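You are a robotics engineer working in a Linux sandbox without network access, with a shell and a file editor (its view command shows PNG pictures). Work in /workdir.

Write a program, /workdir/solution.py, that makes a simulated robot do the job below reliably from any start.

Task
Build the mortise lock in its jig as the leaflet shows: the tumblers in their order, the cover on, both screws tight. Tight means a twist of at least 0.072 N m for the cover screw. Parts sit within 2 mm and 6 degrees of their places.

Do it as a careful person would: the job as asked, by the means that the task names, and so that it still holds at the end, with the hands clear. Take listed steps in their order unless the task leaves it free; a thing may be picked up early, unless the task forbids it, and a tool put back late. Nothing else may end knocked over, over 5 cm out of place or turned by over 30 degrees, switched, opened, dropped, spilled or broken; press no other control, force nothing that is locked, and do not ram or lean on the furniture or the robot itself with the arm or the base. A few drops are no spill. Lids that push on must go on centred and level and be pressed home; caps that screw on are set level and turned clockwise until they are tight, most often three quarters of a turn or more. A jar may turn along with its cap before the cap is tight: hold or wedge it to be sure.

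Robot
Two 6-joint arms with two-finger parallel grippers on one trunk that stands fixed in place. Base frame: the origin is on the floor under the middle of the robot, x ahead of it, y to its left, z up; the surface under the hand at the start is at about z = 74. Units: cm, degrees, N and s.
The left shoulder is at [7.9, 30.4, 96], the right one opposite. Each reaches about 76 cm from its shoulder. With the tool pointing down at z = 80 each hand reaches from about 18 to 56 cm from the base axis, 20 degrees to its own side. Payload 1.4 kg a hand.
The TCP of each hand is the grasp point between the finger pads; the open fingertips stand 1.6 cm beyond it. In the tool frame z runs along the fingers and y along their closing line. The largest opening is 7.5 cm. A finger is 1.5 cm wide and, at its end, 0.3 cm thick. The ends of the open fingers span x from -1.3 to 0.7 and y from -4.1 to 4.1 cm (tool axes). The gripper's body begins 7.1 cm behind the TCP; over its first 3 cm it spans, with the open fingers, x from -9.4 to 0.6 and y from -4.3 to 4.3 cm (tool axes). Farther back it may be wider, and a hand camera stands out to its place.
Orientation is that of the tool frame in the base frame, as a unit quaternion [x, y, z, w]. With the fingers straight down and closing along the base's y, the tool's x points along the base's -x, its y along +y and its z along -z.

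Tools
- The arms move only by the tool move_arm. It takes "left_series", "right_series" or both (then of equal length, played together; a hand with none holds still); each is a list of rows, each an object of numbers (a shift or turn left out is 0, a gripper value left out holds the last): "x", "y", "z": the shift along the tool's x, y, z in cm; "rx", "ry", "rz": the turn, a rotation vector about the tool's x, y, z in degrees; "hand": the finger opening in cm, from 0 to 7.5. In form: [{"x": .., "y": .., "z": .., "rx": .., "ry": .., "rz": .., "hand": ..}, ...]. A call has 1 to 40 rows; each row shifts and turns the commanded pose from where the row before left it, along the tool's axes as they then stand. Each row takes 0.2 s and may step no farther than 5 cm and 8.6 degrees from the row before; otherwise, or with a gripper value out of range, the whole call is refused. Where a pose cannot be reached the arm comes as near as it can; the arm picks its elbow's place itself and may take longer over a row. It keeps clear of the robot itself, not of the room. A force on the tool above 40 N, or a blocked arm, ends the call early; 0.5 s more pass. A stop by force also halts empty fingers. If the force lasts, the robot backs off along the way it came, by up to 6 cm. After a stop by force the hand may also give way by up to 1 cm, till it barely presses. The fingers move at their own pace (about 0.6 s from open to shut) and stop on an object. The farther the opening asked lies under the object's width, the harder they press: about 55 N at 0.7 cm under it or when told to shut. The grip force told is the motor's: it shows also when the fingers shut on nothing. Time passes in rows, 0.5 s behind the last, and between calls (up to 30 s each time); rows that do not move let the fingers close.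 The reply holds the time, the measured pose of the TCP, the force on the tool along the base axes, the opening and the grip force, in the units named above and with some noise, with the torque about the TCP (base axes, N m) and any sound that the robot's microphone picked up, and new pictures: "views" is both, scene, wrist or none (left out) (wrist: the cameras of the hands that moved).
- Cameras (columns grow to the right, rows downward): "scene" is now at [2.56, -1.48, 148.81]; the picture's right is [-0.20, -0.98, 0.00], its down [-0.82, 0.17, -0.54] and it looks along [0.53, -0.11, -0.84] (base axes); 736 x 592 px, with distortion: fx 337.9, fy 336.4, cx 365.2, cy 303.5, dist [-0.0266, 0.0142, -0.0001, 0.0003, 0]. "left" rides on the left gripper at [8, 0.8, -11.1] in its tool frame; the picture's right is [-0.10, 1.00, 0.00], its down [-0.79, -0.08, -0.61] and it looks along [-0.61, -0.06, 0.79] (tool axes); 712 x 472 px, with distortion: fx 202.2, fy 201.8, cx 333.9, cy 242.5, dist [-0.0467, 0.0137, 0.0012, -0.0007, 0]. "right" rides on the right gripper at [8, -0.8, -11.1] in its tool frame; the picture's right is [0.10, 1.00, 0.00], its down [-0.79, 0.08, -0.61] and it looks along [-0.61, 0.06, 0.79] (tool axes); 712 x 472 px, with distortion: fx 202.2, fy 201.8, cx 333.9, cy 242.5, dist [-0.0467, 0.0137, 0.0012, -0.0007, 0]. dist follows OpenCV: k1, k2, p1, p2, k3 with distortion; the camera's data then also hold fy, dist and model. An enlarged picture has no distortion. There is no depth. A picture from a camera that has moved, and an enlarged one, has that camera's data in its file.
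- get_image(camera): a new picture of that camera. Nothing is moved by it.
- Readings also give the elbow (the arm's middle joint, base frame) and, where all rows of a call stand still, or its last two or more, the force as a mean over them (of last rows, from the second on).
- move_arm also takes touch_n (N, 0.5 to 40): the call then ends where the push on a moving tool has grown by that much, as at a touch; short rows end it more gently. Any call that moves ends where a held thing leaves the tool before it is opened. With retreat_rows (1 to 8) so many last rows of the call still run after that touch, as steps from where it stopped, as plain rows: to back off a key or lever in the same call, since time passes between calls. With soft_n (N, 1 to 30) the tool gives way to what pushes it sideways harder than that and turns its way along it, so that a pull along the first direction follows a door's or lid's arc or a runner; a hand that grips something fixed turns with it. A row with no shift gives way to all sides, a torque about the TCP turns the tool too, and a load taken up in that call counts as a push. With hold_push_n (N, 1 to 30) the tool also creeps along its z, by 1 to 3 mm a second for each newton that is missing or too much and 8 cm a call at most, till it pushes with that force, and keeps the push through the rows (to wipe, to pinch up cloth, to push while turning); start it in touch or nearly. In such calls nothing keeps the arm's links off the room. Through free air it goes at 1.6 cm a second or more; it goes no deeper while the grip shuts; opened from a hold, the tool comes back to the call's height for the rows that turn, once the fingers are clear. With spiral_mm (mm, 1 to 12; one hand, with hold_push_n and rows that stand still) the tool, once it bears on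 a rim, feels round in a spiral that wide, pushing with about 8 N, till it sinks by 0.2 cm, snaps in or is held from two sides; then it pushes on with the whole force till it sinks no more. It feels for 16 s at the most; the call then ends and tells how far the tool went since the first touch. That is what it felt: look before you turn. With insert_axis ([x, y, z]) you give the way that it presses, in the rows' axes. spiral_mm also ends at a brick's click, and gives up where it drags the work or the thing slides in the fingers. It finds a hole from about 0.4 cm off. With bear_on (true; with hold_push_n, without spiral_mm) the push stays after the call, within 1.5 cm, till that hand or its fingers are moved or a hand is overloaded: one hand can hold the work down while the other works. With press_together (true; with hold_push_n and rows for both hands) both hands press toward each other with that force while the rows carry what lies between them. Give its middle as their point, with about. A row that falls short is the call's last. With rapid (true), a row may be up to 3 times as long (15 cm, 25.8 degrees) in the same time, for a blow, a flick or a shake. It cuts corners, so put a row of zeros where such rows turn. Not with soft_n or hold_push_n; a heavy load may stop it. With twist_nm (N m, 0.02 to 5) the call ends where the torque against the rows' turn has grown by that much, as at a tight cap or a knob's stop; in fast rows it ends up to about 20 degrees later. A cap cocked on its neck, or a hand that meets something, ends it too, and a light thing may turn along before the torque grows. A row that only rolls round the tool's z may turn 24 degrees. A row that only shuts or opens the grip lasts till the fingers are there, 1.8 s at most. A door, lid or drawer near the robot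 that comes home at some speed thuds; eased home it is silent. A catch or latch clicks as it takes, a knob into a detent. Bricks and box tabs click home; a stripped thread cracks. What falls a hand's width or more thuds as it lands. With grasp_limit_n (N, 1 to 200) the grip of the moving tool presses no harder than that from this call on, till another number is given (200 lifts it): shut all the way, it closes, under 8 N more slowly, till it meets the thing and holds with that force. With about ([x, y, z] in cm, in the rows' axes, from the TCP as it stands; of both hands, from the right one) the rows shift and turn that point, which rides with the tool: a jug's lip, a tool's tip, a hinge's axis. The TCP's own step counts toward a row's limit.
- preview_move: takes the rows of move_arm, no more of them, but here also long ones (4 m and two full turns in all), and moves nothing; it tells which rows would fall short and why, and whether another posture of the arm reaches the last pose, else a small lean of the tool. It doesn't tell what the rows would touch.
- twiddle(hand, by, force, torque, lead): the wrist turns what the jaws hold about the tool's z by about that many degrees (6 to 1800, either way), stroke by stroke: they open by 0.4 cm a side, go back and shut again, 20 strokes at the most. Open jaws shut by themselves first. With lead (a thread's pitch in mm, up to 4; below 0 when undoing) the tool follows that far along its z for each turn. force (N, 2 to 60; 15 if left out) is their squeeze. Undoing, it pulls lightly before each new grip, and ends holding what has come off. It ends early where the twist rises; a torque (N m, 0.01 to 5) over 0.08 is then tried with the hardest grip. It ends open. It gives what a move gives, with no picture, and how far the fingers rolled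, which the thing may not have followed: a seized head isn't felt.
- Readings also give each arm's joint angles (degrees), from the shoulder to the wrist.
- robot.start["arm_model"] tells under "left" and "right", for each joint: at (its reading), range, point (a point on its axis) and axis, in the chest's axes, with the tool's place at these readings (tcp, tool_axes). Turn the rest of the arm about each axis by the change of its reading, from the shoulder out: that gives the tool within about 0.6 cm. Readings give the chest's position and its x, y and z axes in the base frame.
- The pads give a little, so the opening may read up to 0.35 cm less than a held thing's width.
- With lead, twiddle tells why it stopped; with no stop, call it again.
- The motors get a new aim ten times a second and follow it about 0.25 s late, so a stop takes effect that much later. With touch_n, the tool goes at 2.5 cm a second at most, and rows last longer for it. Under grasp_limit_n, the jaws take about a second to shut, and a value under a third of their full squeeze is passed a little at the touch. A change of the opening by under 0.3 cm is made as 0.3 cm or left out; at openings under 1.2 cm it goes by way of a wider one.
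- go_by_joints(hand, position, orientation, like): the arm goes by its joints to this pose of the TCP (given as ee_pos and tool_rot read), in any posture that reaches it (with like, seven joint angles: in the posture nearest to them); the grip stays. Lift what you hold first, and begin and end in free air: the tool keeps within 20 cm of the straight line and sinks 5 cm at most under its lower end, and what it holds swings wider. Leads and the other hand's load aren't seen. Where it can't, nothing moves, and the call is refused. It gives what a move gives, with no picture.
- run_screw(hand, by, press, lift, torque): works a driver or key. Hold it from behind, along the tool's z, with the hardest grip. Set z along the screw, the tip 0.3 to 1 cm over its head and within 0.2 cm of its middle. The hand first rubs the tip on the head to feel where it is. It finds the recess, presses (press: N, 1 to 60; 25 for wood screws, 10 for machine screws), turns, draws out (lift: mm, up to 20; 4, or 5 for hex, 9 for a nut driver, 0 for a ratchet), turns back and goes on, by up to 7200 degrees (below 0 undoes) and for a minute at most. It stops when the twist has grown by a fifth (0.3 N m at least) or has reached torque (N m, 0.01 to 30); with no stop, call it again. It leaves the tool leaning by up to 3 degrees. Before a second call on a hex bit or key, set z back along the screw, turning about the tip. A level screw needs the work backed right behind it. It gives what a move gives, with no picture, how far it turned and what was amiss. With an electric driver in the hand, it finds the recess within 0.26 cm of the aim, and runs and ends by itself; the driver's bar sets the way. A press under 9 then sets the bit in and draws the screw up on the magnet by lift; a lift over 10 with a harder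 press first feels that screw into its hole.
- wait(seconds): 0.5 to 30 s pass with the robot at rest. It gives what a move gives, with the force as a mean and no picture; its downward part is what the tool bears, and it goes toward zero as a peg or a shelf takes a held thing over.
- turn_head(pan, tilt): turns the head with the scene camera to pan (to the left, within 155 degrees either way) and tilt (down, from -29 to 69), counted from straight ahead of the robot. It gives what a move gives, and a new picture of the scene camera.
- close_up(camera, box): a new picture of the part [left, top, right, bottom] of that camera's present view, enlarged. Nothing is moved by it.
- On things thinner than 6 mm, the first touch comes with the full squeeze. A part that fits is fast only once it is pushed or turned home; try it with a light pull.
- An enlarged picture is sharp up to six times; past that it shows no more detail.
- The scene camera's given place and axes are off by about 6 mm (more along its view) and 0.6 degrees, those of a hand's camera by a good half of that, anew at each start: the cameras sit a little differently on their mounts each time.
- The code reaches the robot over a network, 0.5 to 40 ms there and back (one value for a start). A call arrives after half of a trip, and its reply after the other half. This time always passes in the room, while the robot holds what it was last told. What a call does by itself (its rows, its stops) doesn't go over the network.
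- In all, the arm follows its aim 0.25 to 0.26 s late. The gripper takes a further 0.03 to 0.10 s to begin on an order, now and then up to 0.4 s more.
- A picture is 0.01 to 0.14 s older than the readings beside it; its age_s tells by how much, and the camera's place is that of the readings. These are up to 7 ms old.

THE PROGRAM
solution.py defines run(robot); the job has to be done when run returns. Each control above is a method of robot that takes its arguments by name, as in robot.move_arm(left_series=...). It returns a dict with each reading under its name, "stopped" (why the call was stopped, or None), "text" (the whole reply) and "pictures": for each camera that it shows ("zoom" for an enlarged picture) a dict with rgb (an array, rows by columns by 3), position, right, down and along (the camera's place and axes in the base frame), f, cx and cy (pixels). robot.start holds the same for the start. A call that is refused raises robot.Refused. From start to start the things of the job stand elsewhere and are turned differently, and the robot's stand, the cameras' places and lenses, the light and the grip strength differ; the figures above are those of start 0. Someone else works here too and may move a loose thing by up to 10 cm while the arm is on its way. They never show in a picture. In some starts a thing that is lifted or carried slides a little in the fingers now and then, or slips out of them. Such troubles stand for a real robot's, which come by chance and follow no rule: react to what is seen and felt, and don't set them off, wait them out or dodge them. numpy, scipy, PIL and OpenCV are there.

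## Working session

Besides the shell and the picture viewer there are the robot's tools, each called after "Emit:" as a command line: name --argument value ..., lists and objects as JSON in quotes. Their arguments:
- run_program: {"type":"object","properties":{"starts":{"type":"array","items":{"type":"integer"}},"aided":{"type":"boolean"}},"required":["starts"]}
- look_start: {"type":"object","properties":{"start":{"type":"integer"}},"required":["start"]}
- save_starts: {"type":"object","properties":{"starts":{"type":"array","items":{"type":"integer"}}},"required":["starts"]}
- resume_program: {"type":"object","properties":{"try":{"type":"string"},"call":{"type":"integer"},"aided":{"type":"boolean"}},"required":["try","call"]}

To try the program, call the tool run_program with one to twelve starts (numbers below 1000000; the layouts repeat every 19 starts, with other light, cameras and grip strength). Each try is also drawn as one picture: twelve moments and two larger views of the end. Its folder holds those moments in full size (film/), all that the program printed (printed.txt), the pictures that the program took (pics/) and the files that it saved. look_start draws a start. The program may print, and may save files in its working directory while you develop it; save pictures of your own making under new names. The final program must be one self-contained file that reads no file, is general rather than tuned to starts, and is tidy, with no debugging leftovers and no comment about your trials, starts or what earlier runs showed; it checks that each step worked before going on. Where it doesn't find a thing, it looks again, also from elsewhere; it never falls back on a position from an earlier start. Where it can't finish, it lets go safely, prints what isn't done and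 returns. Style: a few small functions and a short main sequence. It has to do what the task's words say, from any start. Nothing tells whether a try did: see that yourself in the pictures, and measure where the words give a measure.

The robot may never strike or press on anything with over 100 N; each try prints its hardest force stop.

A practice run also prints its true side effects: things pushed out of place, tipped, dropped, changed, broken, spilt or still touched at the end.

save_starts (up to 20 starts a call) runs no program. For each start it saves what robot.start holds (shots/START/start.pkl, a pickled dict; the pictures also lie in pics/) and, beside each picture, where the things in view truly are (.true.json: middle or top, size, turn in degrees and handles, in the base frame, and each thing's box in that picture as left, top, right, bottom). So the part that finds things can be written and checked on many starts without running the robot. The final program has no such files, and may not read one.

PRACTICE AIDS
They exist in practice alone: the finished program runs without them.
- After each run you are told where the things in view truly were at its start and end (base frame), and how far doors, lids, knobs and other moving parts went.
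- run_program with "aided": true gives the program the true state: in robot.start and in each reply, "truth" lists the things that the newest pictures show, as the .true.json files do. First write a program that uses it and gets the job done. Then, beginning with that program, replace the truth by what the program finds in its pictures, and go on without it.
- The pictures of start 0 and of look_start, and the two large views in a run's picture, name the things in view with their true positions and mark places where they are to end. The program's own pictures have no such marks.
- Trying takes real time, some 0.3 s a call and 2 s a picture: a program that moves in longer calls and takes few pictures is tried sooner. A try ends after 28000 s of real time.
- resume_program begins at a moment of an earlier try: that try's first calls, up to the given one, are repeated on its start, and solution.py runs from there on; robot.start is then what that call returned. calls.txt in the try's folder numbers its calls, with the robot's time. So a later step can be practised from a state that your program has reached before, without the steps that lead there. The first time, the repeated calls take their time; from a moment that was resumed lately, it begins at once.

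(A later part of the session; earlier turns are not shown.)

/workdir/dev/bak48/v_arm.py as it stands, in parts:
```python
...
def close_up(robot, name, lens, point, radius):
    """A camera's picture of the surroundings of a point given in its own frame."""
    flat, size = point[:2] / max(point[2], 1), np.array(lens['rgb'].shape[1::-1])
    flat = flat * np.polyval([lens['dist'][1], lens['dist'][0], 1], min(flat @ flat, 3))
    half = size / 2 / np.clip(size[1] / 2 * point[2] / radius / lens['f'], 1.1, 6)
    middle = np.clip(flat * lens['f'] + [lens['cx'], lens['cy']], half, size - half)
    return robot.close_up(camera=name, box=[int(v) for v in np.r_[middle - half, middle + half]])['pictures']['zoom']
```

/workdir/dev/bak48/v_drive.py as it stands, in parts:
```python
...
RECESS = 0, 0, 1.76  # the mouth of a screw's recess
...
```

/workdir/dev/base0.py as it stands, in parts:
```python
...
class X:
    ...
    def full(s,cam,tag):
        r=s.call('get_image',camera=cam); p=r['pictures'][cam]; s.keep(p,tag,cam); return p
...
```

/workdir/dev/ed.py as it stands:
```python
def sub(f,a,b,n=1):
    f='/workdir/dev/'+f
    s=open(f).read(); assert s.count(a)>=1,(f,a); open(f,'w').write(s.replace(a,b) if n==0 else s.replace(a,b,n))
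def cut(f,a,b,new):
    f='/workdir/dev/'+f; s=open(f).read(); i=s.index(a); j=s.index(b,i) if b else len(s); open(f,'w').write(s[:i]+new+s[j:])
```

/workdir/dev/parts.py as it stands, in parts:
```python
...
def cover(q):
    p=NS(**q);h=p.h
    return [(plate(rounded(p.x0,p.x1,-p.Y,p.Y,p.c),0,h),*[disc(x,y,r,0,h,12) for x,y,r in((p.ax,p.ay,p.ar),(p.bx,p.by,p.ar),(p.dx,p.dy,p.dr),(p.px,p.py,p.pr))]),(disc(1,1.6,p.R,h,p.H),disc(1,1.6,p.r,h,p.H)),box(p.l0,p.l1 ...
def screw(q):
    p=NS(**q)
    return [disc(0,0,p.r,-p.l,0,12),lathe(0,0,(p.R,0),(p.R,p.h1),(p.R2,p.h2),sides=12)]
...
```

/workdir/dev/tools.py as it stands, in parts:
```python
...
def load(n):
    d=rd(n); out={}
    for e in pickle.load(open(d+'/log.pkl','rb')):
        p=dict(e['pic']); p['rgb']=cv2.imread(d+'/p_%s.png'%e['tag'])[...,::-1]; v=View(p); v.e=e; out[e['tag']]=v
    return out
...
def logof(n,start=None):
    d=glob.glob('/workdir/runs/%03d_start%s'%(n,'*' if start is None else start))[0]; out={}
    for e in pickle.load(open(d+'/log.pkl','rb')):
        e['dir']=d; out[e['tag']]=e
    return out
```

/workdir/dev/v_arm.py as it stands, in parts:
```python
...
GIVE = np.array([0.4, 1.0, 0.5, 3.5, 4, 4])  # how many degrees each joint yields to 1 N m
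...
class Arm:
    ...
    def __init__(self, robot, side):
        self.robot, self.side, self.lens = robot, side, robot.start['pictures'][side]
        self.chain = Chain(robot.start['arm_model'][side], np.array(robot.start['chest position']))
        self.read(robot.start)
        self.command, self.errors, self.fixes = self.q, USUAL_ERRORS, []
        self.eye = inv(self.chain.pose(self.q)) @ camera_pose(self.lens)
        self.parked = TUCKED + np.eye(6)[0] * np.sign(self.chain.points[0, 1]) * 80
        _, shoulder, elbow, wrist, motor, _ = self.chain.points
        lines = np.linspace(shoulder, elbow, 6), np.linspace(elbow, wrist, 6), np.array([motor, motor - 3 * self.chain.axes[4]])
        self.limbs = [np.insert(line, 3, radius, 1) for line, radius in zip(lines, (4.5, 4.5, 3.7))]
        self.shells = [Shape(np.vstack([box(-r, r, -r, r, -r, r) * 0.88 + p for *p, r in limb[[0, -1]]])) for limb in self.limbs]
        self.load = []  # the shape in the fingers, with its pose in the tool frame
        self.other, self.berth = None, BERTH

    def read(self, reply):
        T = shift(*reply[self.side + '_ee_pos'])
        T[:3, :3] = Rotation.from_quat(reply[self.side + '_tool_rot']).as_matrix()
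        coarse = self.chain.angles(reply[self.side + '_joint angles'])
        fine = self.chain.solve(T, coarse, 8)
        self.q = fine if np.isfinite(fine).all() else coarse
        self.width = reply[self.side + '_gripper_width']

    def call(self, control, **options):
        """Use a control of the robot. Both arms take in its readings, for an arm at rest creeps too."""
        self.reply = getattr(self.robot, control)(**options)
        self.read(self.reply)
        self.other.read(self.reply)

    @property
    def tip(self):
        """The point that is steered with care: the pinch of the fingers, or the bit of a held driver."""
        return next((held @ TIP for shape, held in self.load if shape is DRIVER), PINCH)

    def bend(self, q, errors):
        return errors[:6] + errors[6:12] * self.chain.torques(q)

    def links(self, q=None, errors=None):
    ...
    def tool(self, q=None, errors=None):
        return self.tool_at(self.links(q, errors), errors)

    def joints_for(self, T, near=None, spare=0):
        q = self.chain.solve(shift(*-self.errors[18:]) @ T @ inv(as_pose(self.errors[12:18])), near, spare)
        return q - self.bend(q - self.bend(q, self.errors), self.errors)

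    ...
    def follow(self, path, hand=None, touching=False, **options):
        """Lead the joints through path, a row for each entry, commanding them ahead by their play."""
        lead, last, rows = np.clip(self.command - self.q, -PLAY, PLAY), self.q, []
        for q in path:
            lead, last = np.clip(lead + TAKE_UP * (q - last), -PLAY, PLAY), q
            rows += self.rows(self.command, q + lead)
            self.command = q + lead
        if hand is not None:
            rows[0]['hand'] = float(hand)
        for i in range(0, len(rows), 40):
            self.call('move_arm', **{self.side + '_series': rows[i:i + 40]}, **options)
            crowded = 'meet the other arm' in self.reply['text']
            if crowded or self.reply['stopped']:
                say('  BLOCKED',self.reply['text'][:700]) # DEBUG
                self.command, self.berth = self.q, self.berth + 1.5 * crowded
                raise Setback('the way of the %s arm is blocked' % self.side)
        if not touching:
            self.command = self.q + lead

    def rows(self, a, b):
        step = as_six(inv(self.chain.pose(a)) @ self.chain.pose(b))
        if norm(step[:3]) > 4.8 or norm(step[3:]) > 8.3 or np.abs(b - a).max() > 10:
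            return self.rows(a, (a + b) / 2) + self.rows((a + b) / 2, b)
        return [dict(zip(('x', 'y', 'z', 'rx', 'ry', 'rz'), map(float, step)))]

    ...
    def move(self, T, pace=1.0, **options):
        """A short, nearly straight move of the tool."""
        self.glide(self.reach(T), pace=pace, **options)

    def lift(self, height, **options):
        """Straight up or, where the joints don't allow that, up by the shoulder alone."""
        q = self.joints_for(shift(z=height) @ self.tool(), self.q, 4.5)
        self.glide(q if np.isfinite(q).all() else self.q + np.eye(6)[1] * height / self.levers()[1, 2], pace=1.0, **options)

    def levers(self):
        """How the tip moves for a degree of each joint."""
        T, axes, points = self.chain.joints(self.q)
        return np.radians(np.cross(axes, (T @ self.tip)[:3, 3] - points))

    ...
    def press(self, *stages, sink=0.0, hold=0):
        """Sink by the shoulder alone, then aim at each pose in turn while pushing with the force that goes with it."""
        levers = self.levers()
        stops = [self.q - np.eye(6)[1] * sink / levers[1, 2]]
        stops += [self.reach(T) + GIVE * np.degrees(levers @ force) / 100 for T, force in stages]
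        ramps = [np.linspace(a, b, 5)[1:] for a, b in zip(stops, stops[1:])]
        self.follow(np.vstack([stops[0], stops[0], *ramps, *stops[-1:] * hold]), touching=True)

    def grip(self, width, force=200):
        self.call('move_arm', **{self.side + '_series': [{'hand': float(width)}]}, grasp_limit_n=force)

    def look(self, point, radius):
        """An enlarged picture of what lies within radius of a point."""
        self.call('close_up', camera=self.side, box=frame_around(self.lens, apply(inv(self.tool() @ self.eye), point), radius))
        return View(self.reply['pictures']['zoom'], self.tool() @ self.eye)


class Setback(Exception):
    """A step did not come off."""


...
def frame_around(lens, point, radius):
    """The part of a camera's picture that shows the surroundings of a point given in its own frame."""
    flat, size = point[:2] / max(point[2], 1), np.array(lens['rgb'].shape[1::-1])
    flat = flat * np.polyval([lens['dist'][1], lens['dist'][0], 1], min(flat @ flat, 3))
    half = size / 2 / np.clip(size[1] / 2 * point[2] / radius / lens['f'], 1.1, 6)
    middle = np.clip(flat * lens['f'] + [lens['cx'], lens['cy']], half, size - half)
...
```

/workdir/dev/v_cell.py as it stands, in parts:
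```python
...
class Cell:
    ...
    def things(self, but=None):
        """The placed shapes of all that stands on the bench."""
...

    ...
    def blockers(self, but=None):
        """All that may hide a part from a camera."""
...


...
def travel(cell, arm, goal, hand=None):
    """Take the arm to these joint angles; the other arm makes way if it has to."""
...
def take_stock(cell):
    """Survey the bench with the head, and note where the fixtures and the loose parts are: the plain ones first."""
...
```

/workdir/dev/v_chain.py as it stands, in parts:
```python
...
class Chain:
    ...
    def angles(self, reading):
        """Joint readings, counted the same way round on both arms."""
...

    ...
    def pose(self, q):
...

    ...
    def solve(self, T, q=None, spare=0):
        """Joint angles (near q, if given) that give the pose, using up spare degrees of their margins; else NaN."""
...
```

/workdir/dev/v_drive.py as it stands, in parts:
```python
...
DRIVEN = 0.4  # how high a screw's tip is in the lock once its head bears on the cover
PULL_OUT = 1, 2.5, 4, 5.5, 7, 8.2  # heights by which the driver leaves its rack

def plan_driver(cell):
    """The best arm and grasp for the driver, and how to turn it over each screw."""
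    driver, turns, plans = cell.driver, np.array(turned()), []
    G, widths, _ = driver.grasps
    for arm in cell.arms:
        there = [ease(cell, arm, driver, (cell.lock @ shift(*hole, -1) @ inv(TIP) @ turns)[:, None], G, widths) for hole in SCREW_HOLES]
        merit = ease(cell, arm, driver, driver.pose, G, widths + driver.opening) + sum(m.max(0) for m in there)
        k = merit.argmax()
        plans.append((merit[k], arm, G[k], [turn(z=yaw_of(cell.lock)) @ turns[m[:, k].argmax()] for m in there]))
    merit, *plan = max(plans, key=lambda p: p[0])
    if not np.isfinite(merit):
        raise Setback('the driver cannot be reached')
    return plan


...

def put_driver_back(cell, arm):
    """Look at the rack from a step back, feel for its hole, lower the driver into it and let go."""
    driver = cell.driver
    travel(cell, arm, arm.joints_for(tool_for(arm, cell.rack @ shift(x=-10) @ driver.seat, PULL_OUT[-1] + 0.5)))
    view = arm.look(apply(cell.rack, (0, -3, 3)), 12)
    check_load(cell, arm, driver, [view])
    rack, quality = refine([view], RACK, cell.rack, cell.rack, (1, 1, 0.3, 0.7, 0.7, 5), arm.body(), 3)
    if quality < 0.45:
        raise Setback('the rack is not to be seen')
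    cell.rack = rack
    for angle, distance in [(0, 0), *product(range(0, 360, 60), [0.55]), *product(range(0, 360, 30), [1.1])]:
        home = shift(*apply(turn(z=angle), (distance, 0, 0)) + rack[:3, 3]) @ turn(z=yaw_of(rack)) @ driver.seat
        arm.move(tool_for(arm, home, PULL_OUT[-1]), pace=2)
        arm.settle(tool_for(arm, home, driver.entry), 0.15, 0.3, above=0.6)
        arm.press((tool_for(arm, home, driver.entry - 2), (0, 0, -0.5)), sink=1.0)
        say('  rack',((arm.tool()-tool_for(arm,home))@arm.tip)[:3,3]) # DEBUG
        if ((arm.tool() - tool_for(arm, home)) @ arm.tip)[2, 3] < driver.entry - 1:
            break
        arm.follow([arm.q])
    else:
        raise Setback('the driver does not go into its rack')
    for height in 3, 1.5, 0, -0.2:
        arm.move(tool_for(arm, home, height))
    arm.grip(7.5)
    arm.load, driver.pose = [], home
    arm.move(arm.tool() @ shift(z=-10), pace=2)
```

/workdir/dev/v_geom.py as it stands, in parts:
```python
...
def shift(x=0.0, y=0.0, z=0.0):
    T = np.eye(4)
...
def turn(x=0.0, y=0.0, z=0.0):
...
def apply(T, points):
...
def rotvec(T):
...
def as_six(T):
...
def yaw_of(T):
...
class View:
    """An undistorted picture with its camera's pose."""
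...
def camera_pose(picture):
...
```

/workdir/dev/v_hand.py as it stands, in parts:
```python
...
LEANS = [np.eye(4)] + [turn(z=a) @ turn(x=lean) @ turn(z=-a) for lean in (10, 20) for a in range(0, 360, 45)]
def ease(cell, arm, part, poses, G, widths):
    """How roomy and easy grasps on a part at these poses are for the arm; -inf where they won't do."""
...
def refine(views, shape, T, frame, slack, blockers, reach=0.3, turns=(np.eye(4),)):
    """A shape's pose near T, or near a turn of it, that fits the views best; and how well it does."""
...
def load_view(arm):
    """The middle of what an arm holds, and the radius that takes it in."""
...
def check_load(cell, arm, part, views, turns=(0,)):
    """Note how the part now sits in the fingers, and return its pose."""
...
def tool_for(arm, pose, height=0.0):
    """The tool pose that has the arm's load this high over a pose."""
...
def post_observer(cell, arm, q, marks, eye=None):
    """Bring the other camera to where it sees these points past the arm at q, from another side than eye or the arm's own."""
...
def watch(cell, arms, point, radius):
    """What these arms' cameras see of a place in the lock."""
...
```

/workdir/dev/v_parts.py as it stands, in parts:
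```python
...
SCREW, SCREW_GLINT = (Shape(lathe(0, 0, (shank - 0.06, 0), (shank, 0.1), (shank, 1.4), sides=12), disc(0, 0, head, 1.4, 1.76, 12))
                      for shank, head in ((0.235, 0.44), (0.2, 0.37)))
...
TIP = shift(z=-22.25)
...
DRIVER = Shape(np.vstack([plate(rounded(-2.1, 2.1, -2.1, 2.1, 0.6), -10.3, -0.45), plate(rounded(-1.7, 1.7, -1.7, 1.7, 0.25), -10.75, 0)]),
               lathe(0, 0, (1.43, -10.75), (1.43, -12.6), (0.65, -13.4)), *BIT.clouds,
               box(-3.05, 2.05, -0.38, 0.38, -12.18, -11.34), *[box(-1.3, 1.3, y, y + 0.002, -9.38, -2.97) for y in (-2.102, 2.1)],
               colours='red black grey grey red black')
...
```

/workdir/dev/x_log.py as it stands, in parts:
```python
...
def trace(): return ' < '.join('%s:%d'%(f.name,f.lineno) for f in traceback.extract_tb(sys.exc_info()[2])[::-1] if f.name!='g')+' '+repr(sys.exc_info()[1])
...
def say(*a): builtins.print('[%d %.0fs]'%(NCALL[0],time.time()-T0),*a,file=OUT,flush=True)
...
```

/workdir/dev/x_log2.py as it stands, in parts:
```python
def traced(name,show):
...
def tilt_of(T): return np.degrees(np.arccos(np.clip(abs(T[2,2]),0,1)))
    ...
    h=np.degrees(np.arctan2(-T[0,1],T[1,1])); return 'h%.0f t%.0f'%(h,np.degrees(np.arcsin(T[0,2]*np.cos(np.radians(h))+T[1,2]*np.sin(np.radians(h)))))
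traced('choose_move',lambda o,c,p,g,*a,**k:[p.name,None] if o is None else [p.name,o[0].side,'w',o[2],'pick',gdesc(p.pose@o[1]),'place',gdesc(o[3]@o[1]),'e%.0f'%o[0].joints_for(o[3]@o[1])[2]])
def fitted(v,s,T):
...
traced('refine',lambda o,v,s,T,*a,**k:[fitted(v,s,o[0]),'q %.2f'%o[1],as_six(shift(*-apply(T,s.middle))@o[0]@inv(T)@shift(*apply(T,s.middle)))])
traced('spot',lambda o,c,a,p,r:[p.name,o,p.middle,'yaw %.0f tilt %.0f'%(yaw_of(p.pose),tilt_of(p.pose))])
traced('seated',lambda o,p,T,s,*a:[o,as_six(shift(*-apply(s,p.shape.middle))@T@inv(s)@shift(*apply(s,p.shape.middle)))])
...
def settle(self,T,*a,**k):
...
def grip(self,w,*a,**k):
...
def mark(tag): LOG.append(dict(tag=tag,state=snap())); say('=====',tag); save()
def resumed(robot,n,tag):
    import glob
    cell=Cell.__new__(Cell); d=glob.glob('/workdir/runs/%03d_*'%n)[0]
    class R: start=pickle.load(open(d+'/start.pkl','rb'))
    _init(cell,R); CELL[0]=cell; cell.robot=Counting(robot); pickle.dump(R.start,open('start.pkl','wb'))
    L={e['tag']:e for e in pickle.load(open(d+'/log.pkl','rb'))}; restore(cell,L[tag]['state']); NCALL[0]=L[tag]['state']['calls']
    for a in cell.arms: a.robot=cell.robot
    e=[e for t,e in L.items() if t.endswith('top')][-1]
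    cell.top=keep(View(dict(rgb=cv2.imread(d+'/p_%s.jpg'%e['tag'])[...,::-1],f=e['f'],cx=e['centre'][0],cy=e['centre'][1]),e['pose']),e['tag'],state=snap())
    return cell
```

```bash
cd /workdir/dev; cat > /tmp/e1.py <<'E'
from ed import *
cut('v_drive.py','def plan_driver','def put_driver_back','''def ease_of_driving(cell, arm, screw, G):
    """ease for each turn of the driver over a screw (rows) and each grasp on it (columns)."""
    poses = cell.lock @ shift(*screw.seat[:2, 3], -1) @ inv(TIP) @ screw.same
    return ease(cell, arm, cell.driver, poses[:, None], G, np.full(len(G), 4.2))


def plan_driver(cell):
    """The best arm and grasp for the driver."""
    driver = cell.driver
    G, widths, _ = driver.grasps
    merit = np.array([ease(cell, arm, driver, driver.pose, G, widths + driver.opening)
                      + sum(ease_of_driving(cell, arm, screw, G).max(0) for screw in cell.screws) for arm in cell.arms])
    if not np.isfinite(merit).any():
        raise Setback('the driver cannot be reached')
    side, k = np.unravel_index(merit.argmax(), merit.shape)
    return cell.arms[side], G[k]


def sight_driver(cell, arm):
    """Note how the driver sits in the fingers, where it turns easily; returns its pose."""
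    return check_load(cell, arm, cell.driver, [arm.look(*load_view(arm))], turns=(0, -5, 5, -10, 10))


def take_driver(cell):
    """Close in on the driver, looking twice, and draw it straight up out of its rack. Returns the arm."""
    driver = cell.driver
    if driver.pose is None:
        take_stock(cell)
    arm, G = plan_driver(cell)
    travel(cell, arm, arm.joints_for(driver.pose @ G @ shift(z=-10)), hand=7.5)
    for reach, back in (3, 4), (1, 0):
        T, quality = refine([arm.look(driver.middle, 11)], DRIVER, driver.pose, shift(*driver.middle), (1, 1, 0.5, 1.5, 1.5, 5),
                            cell.blockers(but=driver), reach)
        if quality < 0.55:
            driver.pose = None
            raise Setback('the driver is not where it was')
        driver.pose = T
        arm.move(T @ G @ shift(z=-back), pace=2)
    arm.move(T @ G)
    arm.grip(0)
    if abs(arm.width - 4.2) > 0.3:
        arm.grip(7.5)
        arm.move(T @ G @ shift(z=-10), pace=2)
        raise Setback('the fingers did not close on the driver')
    arm.load, driver.pose = [(DRIVER, inv(arm.tool()) @ T)], None
    for height in PULL_OUT:
        arm.move(tool_for(arm, T, height))
    for _ in range(3):
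        if (sight_driver(cell, arm) - T)[2, 3] > driver.entry + 0.8:
            return arm
        arm.move(tool_for(arm, T, PULL_OUT[-1] + 0.3))
    raise Setback('the driver does not come out of its rack')


def sight_bit(cell, arm, screw):
    """Let the other camera look at the bit and the screw from two sides, and note where both are."""
    other, head, driver = arm.other, apply(screw.pose, RECESS), arm.tool() @ arm.load[0][1]
    views = watch(cell, [other], head + [0, 0, 1.5], 4.5)
    post_observer(cell, arm, arm.q, np.linspace(head - [0, 0, 0.3], head + [0, 0, 4], 5), views[0].pose[:3, 3])
    views += watch(cell, [other], head + [0, 0, 1.5], 4.5)
    fits = [refine(views, DRIVER, driver, driver @ TIP, (0.5, 0.5, 0.4, 0.7, 0.7, 0.5), cell.things(), reach) for reach in (0.8, 2)]
    driver, quality = max(fits, key=lambda f: f[1])
    if quality < 0.55:
        raise Setback('the bit is not to be seen')
    arm.load = [(DRIVER, inv(arm.tool()) @ driver)]
    tips = [cell.lock @ shift(*screw.seat[:2, 3], DRIVEN + z) for z in (0, 0.25, 0.5, 0.75)]
    fits = [refine(views, SCREW, T, T, (0.05, 0.05, 0.12, 4, 4, 1), cell.blockers(but=screw), 0.1) for T in tips]
    fits.append(refine(views, SCREW, tips[-1], tips[-1], (0.1, 0.1, 0.2, 8, 8, 1), cell.blockers(but=screw), 0.3, LEANS[:9]))
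    screw.pose = max(fits, key=lambda f: f[1])[0]


def tighten(cell, arm, screw):
    """Press the driver onto a screw till its clutch clicks and the head is seen to bear on the cover."""
    def bit_at(height):
        return tool_for(arm, shift(*apply(screw.pose, RECESS)) @ inv(TIP) @ rotation, height)
    merit = ease_of_driving(cell, arm, screw, inv(arm.load[0][1])[None])[:, 0]
    rotation, clicked = turn(z=yaw_of(cell.lock)) @ screw.same[merit.argmax()], False
    travel(cell, arm, arm.joints_for(bit_at(3.5), spare=3))
    post_observer(cell, arm, arm.reach(bit_at(1.3)), apply(screw.pose, np.linspace((0, 0, 1.5), (0, 0, 6), 5)))
    for _ in range(7):
        sight_driver(cell, arm)
        arm.settle(bit_at(0), 0.25, 0.3, above=1.3)
        sight_bit(cell, arm, screw)
        say('  screw',as_six(inv(cell.lock)@screw.pose)) # DEBUG
        if clicked and (inv(cell.lock) @ screw.pose)[2, 3] < DRIVEN + 0.15:
            screw.tight = True
            return arm.move(bit_at(3.5))
        arm.settle(bit_at(0), 0.08, 0.17, above=0.35, tries=10)
        arm.press((bit_at(-0.3), (0, 0, -2)), (bit_at(-0.6), (0, 0, -13)), sink=(arm.tool() - bit_at(-0.1))[2, 3], hold=24)
        clicked |= 'click' in arm.reply['text']
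        say('  drive',clicked,((arm.tool()-bit_at(0))@arm.tip)[:3,3],rotvec(arm.tool()@inv(bit_at(0))),arm.reply[arm.side+'_ft_force']) # DEBUG
        arm.follow(np.linspace(arm.command, arm.q, 4))
        arm.lift(1.8)
    raise Setback('the %s does not get tight' % screw.name)


''')
sub('v_drive.py',"    check_load(cell, arm, driver, [view])\n    rack,","    check_load(cell, arm, driver, [view], turns=(0, -5, 5))\n    rack,")
sub('x_log2.py',"traced('choose_move',lambda o,c,p,g,*a,**k:","traced('choose_move',lambda o,c,p,*a,**k:")
sub('x_log2.py',"lambda o,c,a,p,r:[p.name,o,p.middle,'yaw %.0f tilt %.0f'%(yaw_of(p.pose),tilt_of(p.pose))]","lambda o,c,a,p,*r:[p.name,o,*([p.middle,'yaw %.0f'%yaw_of(p.pose),'down',-p.pose[2,:3]] if o else [])]")
sub('x_log2.py',"def resumed(robot,n,tag):","def resumed(robot,n,tag,start='*'):")
sub('x_log2.py',"'/workdir/runs/%03d_*'%n","'/workdir/runs/%03d_start%s'%(n,start)")
E
PYTHONPATH=. python3 /tmp/e1.py; cat > x35.py <<'E'


def run(robot):
    cell=resumed(robot,48,'0785l',59); arm=cell.arms[1]; screw=cell.screws[0]
    def bit_at(height): return tool_for(arm, shift(*apply(screw.pose, RECESS)) @ inv(TIP) @ rotation, height)
    try:
        arm.look(*load_view(arm)); say([k for k in arm.reply if 'left' in k])
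        rotation=turn(z=yaw_of(arm.tool()@arm.load[0][1]))
        for trial in range(2):
            sight_driver(cell,arm)
            arm.settle(bit_at(0), 0.25, 0.3, above=1.3)
            sight_bit(cell, arm, screw)
            arm.settle(bit_at(0), 0.08, 0.17, above=0.35, tries=10)
            q0=arm.reach(bit_at(-0.3)); held=arm.load; L=arm.levers(); say('q0',q0,'lev z',L[:,2],arm.reply['right_ft_force'],arm.reply['right_ft_torque'])
            arm.press((bit_at(-0.3), (0, 0, -2)), sink=(arm.tool() - bit_at(-0.1))[2, 3])
            for F in 2,4,6,8,10,13:
                cmd=q0+(GIVE+trial*arm.errors[6:12])*np.degrees(L@[0,0,-F])/100
                arm.follow(np.vstack([np.linspace(arm.command,cmd,4)[1:],cmd,cmd,cmd]),touching=True)
                say('F',F,'cmd-q',arm.command-arm.q,'q-q0',arm.q-q0,'tip',((arm.tool()-bit_at(0))@arm.tip)[:3,3],arm.reply['right_ft_force'],arm.reply['right_ft_torque'],arm.reply['text'][-90:].replace('\n',' ') if 'ound' in arm.reply['text'] else '')
                T=sight_driver(cell,arm); arm.load=held
                v=watch(cell,[arm.other],apply(screw.pose,RECESS)+[0,0,1.5],4.5)
            arm.follow(np.linspace(arm.command, arm.q, 4)); arm.lift(1.8)
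    except Exception: say(trace())
    mark('end')
E
./m x_log x_log2 x35; python3 -c "
from alld import *
print(logof(48,59)['0785l']['state']['calls'])"; sed -n 783,786p /workdir/runs/048_start59/calls.txt
```

```text
785
783 1411.6 s move_arm
784 1413.3 s move_arm
785 1413.3 s close_up
786 1423.2 s move_arm
```

Emit:
resume_program --try "048_start59" --call 785

```text
start 59: the program ran to its end; ended at 1414 s after 1 calls; force stops 0; side effects: mortise tools power is still touched; picture: runs/049_start59/film.png
truly, at the start (base frame, cm): latch bolt middle [60.7, 17.6, 75.2], turned 1.0 degrees; bolt spring middle [55.0, 22.2, 75.1], turned -83.0 degrees; spindle follower middle [44.4, 5.0, 75.1], turned 41.0 degrees; return rocker middle [53.9, 30.4, 75.2], turned -171.0 degrees; throw cam middle [34.2, 26.2, 74.7], turned -21.0 degrees; clutch motor middle [35.6, 19.4, 74.7], turned 64.0 degrees; deadbolt middle [56.3, -27.8, 75.2], turned 42.0 degrees; brass tumbler middle [45.8, -33.5, 75.4], turned -86.0 degrees; black tumbler middle [46.2, -39.0, 75.4], turned -86.0 degrees; steel tumbler middle [45.4, -28.0, 75.4], turned -86.0 degrees; bolt switch middle [36.5, -42.3, 74.7], turned 22.0 degrees; mortise cover middle [39.0, -9.9, 76.2], turned 99.0 degrees; cover screw middle [58.1, -37.3, 74.9], turned 115.0 degrees; cover plate rest middle [39.1, -8.6, 74.7], turned -88.0 degrees; latch parts board middle [50.3, 24.0, 74.5], turned -83.0 degrees; mortise case middle [55.3, -5.0, 76.0], turned -90.0 degrees
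truly, at the end (base frame, cm): latch bolt middle [53.0, 0.8, 75.8], turned -90.0 degrees; spindle follower middle [56.4, -2.2, 75.9], turned -89.0 degrees; throw cam middle [53.1, -6.5, 75.8], turned -90.0 degrees; clutch motor middle [52.8, -2.8, 75.7], turned -91.0 degrees; deadbolt middle [54.0, -9.6, 75.8], turned -90.0 degrees; brass tumbler middle [55.8, -9.6, 75.5], turned -90.0 degrees; black tumbler middle [55.8, -9.6, 75.8], turned -89.0 degrees; steel tumbler middle [55.8, -9.6, 76.1], turned -88.0 degrees; bolt switch middle [54.3, -12.4, 75.7], turned -90.0 degrees; mortise cover middle [55.5, -5.0, 77.4], turned -90.0 degrees; cover screw middle [51.7, 2.9, 76.8], turned 21.0 degrees; electric cross screwdriver middle [52.0, 3.1, 94.6], turned -30.0 degrees; way bar (green end pushed in: it drives in; red: o middle [51.7, 2.7, 89.5], slid to 0.5 (shut -0.5, open 0.5); electric cross screwdriver shaft middle [51.9, 3.2, 84.2], turned to 0.0 degrees (shut 0.0, open 360.0); latch parts board middle [50.3, 24.2, 74.5], turned -83.0 degrees; mortise case middle [55.3, -5.0, 76.0], turned -90.0 degrees
truly, parts that move: way bar (green end pushed in: it drives in; red: o slides from -5 (shut) to 5 (open) mm: 5 at the start, 5 to 5 on the way, 5 at the end; electric cross screwdriver shaft turns from 0 (shut) to 360 (open) degrees: 0 at the start, 0 to 0 on the way, 0 at the end
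```

```bash
cd /workdir/dev; cat /workdir/runs/049_start59/log.txt | cut -c1-300; cat /workdir/runs/049_start59/printed.txt
```

```text
[786 2590s] read:606 < call:616 < look:754 < look:1896 < run:1967 KeyError('right_ee_pos')
[786 2590s] ===== end
```

```bash
cd /workdir/dev; cat > /tmp/e1.py <<'E'
from ed import *
cut('v_arm.py','    def read(self','    @property','''    def read(self, reply):
        T = shift(*reply[self.side + '_ee_pos'])
        T[:3, :3] = Rotation.from_quat(reply[self.side + '_tool_rot']).as_matrix()
        self.take_pose(T, self.chain.angles(reply[self.side + '_joint angles']))
        self.width = reply[self.side + '_gripper_width']

    def take_pose(self, T, coarse):
        """Note the joint angles for a reading of the tool's pose, which is finer than theirs."""
        fine = self.chain.solve(T, coarse, 8)
        self.q = fine if np.isfinite(fine).all() else coarse

    def drive(self, rows, **options):
        """Play rows. Both arms take in the readings, for an arm at rest creeps too."""
        self.reply = self.robot.move_arm(**{self.side + '_series': rows}, **options)
        self.read(self.reply)
        self.other.read(self.reply)

''')
sub('v_arm.py',"self.call('move_arm', **{self.side + '_series': rows[i:i + 40]}, **options)","self.drive(rows[i:i + 40], **options)")
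sub('v_arm.py',"self.call('move_arm', **{self.side + '_series': [{'hand': float(width)}]}, grasp_limit_n=force)","self.drive([{'hand': float(width)}], grasp_limit_n=force)")
cut('v_arm.py',"        self.call('close_up'","\n\nclass Setback","""        frame = frame_around(self.lens, apply(inv(self.tool() @ self.eye), point), radius)
        picture = self.robot.close_up(camera=self.side, box=frame)['pictures']['zoom']
        self.take_pose(camera_pose(picture) @ inv(self.mount), self.q)
        return View(picture, self.tool() @ self.eye)
""")
sub('v_arm.py',"self.eye = inv(self.chain.pose","self.eye = self.mount = inv(self.chain.pose")
sub('x35.py',"arm.look(*load_view(arm)); say([k for k in arm.reply if 'left' in k])","arm.grip(0); q=arm.q; arm.look(*load_view(arm)); say('dq',arm.q-q)")
E
PYTHONPATH=. python3 /tmp/e1.py; ./m x_log x_log2 x35
```

```text
(no output)
```

Emit:
resume_program --try "048_start59" --call 785

```text
start 59: the program ran to its end; ended at 1476 s after 40 calls; force stops 0; side effects: mortise tools power is still touched; picture: runs/050_start59/film.png
truly, at the start (base frame, cm): latch bolt middle [60.7, 17.6, 75.2], turned 1.0 degrees; bolt spring middle [55.0, 22.2, 75.1], turned -83.0 degrees; spindle follower middle [44.4, 5.0, 75.1], turned 41.0 degrees; return rocker middle [53.9, 30.4, 75.2], turned -171.0 degrees; throw cam middle [34.2, 26.2, 74.7], turned -21.0 degrees; clutch motor middle [35.6, 19.4, 74.7], turned 64.0 degrees; deadbolt middle [56.3, -27.8, 75.2], turned 42.0 degrees; brass tumbler middle [45.8, -33.5, 75.4], turned -86.0 degrees; black tumbler middle [46.2, -39.0, 75.4], turned -86.0 degrees; steel tumbler middle [45.4, -28.0, 75.4], turned -86.0 degrees; bolt switch middle [36.5, -42.3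, 74.7], turned 22.0 degrees; mortise cover middle [39.0, -9.9, 76.2], turned 99.0 degrees; cover screw middle [58.1, -37.3, 74.9], turned 115.0 degrees; cover plate rest middle [39.1, -8.6, 74.7], turned -88.0 degrees; latch parts board middle [50.3, 24.0, 74.5], turned -83.0 degrees; mortise case middle [55.3, -5.0, 76.0], turned -90.0 degrees
truly, at the end (base frame, cm): latch bolt middle [53.0, 0.8, 75.8], turned -90.0 degrees; deadbolt middle [54.0, -9.6, 75.8], turned -90.0 degrees; mortise cover middle [55.5, -5.0, 77.4], turned -90.0 degrees; cover screw middle [61.0, -18.6, 74.8], turned -151.0 degrees; cover screw middle [51.7, 2.9, 76.4], turned -113.0 degrees; electric cross screwdriver middle [52.2, 3.4, 94.5], turned -31.0 degrees; way bar (green end pushed in: it drives in; red: o middle [51.9, 2.9, 89.5], slid to 0.5 (shut -0.5, open 0.5); electric cross screwdriver shaft middle [52.1, 3.4, 84.1], turned to -2339.4 degrees (shut 0.0, open 360.0); mortise case middle [55.3, -5.0, 76.0], turned -90.0 degrees; latch parts board middle [50.3, 24.2, 74.5], turned -83.0 degrees; mortise lock leaflet middle [77.3, -0.9, 87.3], turned -93.0 degrees; cover plate rest middle [39.1, -8.6, 74.7], turned -88.0 degrees; bolt parts board middle [50.2, -34.7, 74.8], turned -86.0 degrees
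truly, parts that move: way bar (green end pushed in: it drives in; red: o slides from -5 (shut) to 5 (open) mm: 5 at the start, 5 to 5 on the way, 5 at the end; electric cross screwdriver shaft turns from 0 (shut) to 360 (open) degrees: 0 at the start, -2339.4 to 0 on the way, -2339.4 at the end
```

```bash
cd /workdir/dev; ./lg 050_start59 xxx | grep -av " lock \|post_obs" | cut -c1-260
```

```text
786 grip 0 4.19 53.5
787 dq [.01 -.24 .24 -.08 .11 .15]
788 refine 0788r q .80 [-.03 -.06 .01 -.23 .18 -.19]
788 settle 
791 refine 0789l,0791l q .86 [.02 . -.25 -.02 .17 .03]
791 refine 0789l,0791l q .86 [.02 . -.25 -.02 .17 .03]
791 refine 0789l,0791l q .84 [-.01 -.03 .37 1.88 .1 .01]
791 refine 0789l,0791l q .84 [-.01 -.02 .14 1.55 -.1 -. ]
791 refine 0789l,0791l q .84 [-.01 -.01 -.09 1.06 -.63 -.01]
791 refine 0789l,0791l q .83 [-.01 -.01 -.31 .28 -1.38 -.03]
791 refine 0789l,0791l q .84 [-.01 -.01 -.34 1.4 -.54 .01]
801 settle 5,-9,9 -27,10,11 25,20,71 36,11,46 7,-7,18 -14,8,10 20,-1,38 23,2,56 -12,12,18 25,20,62
801 q0 [27.93 31.26 97.74 -12.43 61.14 -8.22] lev z [. -.93 -.69 -.29 -.06 .03] [.4, .7, -2.5] [.03, .01, -.03]
803 F 2 cmd-q [.17 -. .83 .72 1.03 -.12] q-q0 [.02 .17 -.63 .6 -.61 -.07] tip [-.09 .21 -.17] [3.5, .2, -.2] [-.13, .21, .02] 
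804 refine 0804r q .78 [.02 -.11 -.06 -.5 .11 .09]
806 F 4 cmd-q [.05 2.73 1.5 2.06 1.24 -.34] q-q0 [.07 .3 -.51 .42 -.44 -.1 ] tip [-.09 .18 -.34] [-1.7, -1.3, 1.8] [-.14, .16, .0] 
807 refine 0807r q .79 [.03 -.1 -.07 -.33 .02 .12]
809 F 6 cmd-q [-.03 3.44 2.37 2.79 1.54 -.35] q-q0 [-.01 .66 -.98 .85 -.44 -.23] tip [-.01 .09 -.48] [-4.2, -3.1, 4.9] [-.27, .35, .03] 
810 refine 0810r q .78 [-.01 -.15 -.05 -.53 .15 .09]
812 F 8 cmd-q [.03 4.02 2.92 4.32 2.05 -.42] q-q0 [-.06 1.14 -1.13 .49 -.66 -.31] tip [.11 .16 -.71] [-3.8, -2.7, 6.1] [-.28, .33, .02] 
813 refine 0813r q .78 [-.05 -.21 -.04 -1.27 .54 -.11]
815 F 10 cmd-q [.09 4.42 3.3 6.46 2.47 -.83] q-q0 [-.03 1.81 -1.11 -.48 -.78 -.04] tip [.22 .4 -1.05] [-3.3, -1.7, 7.6] [-.19, .35, -.01] 
816 refine 0816r q .77 [-.11 -.3 -.01 -1.86 .88 -.13]
818 F 13 cmd-q [.35 5.26 4.62 8.04 4.18 -.8 ] q-q0 [-.23 2.57 -1.84 -.32 -2.05 -.3 ] tip [.23 .62 -1.25] [-2.9, -2.0, 11.4] [-.5, .49, .27] 
819 refine 0819r q .77 [-.14 -.37 .02 -2.53 1.27 -.23]
823 refine 0823r q .77 [-.19 -.5 .05 -3.05 1.5 -.06]
824 settle 52,21,149
825 ===== end
```

```bash
cd /workdir/dev; ls; wc -l v_*.py; cat m; tail -30 ../runs/050_start59/log.txt 2>/dev/null; ls ../runs | tail -5
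```

```text
alld.py
an1.py
ba0.pkl
ba0.py
bak48
base0.py
cal.py
cal7.pkl
case.pkl
case2.pkl
case2.py
case_fit.py
driver.pkl
driver.py
ed.py
finger.pkl
finger.py
k10.pkl
kin0.py
lg
m
mk.py
parts.pkl
parts.py
rect.py
refine.py
sheet.py
show.py
t1.py
t10.py
t11.py
t12.py
t13.py
t14.py
t15.py
t2.py
t3.py
t4.py
t5.py
t6.py
t7.py
t8.py
t9.py
t_a.py
t_arm.py
t_col.py
t_det.py
tools.py
v_arm.py
v_case.py
v_cell.py
v_chain.py
v_drive.py
v_geom.py
v_hand.py
v_job.py
v_kit.py
v_parts.py
v_scene.py
x11.py
x13.py
x14.py
x16.py
x17.py
x18.py
x22.py
x23.py
x25.py
x26.py
x27.py
x28.py
x29.py
x30.py
x31.py
x32.py
x33.py
x34.py
x35.py
x_log.py
x_log2.py
  205 v_arm.py
   37 v_case.py
  186 v_cell.py
   74 v_chain.py
  130 v_drive.py
  392 v_geom.py
  404 v_hand.py
  120 v_job.py
   88 v_kit.py
   69 v_parts.py
  159 v_scene.py
 1864 total
#!/bin/bash
cd /workdir/dev; python3 mk.py v_geom v_case v_parts v_chain v_arm v_scene v_kit v_cell v_hand v_drive v_job "$@"
[791 42s] refine 0789l,0791l q 0.84 [-0.01 -0.03  0.37  1.88  0.1   0.01]
[791 42s] refine 0789l,0791l q 0.84 [-0.01 -0.02  0.14  1.55 -0.1  -0.  ]
[791 42s] refine 0789l,0791l q 0.84 [-0.01 -0.01 -0.09  1.06 -0.63 -0.01]
[791 42s] refine 0789l,0791l q 0.83 [-0.01 -0.01 -0.31  0.28 -1.38 -0.03]
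[791 43s] refine 0789l,0791l q 0.84 [-0.01 -0.01 -0.34  1.4  -0.54  0.01]
[801 64s]   settle 5,-9,9 -27,10,11 25,20,71 36,11,46 7,-7,18 -14,8,10 20,-1,38 23,2,56 -12,12,18 25,20,62
[801 64s] q0 [ 27.93  31.26  97.74 -12.43  61.14  -8.22] lev z [ 0.   -0.93 -0.69 -0.29 -0.06  0.03] [0.4, 0.7, -2.5] [0.03, 0.01, -0.03]
[803 91s] F 2 cmd-q [ 0.17 -0.    0.83  0.72  1.03 -0.12] q-q0 [ 0.02  0.17 -0.63  0.6  -0.61 -0.07] tip [-0.09  0.21 -0.17] [3.5, 0.2, -0.2] [-0.13, 0.21, 0.02] 
[804 92s] refine 0804r q 0.78 [ 0.02 -0.11 -0.06 -0.5   0.11  0.09]
[805 95s] lock 0805l q 0.78 [-0.01 -0.01  0.05  0.08 -0.24 -0.18]
[806 114s] F 4 cmd-q [ 0.05  2.73  1.5   2.06  1.24 -0.34] q-q0 [ 0.07  0.3  -0.51  0.42 -0.44 -0.1 ] tip [-0.09  0.18 -0.34] [-1.7, -1.3, 1.8] [-0.14, 0.16, 0.0] 
[807 115s] refine 0807r q 0.79 [ 0.03 -0.1  -0.07 -0.33  0.02  0.12]
[808 118s] lock 0808l q 0.77 [ 0.01  0.    0.01  0.07 -0.23 -0.22]
[809 137s] F 6 cmd-q [-0.03  3.44  2.37  2.79  1.54 -0.35] q-q0 [-0.01  0.66 -0.98  0.85 -0.44 -0.23] tip [-0.01  0.09 -0.48] [-4.2, -3.1, 4.9] [-0.27, 0.35, 0.03] 
[810 138s] refine 0810r q 0.78 [-0.01 -0.15 -0.05 -0.53  0.15  0.09]
[811 141s] lock 0811l q 0.77 [-0.   -0.01  0.02  0.09 -0.22 -0.23]
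[812 159s] F 8 cmd-q [ 0.03  4.02  2.92  4.32  2.05 -0.42] q-q0 [-0.06  1.14 -1.13  0.49 -0.66 -0.31] tip [ 0.11  0.16 -0.71] [-3.8, -2.7, 6.1] [-0.28, 0.33, 0.02] 
[813 160s] refine 0813r q 0.78 [-0.05 -0.21 -0.04 -1.27  0.54 -0.11]
[814 163s] lock 0814l q 0.76 [-0.02 -0.    0.    0.07 -0.22 -0.18]
[815 180s] F 10 cmd-q [ 0.09  4.42  3.3   6.46  2.47 -0.83] q-q0 [-0.03  1.81 -1.11 -0.48 -0.78 -0.04] tip [ 0.22  0.4  -1.05] [-3.3, -1.7, 7.6] [-0.19, 0.35, -0.01] 
[816 181s] refine 0816r q 0.77 [-0.11 -0.3  -0.01 -1.86  0.88 -0.13]
[817 185s] lock 0817l q 0.76 [ 0.03 -0.03 -0.01  0.08 -0.24 -0.2 ]
[818 202s] F 13 cmd-q [ 0.35  5.26  4.62  8.04  4.18 -0.8 ] q-q0 [-0.23  2.57 -1.84 -0.32 -2.05 -0.3 ] tip [ 0.23  0.62 -1.25] [-2.9, -2.0, 11.4] [-0.5, 0.49, 0.27] 
[819 203s] refine 0819r q 0.77 [-0.14 -0.37  0.02 -2.53  1.27 -0.23]
[820 206s] lock 0820l q 0.75 [-0.02  0.01  0.03  0.1  -0.2  -0.21]
[823 235s] refine 0823r q 0.77 [-0.19 -0.5   0.05 -3.05  1.5  -0.06]
[824 238s]   settle 52,21,149
[825 239s] lock 0825l q 0.76 [ 0.01  0.02 -0.01  0.06 -0.18 -0.22]
[825 240s] post_observer:1504 < sight_bit:1681 < run:1977 Setback('the left camera finds no place to watch from')
[825 240s] ===== end
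048_start62
048_start63
048_start64
049_start59
050_start59
```

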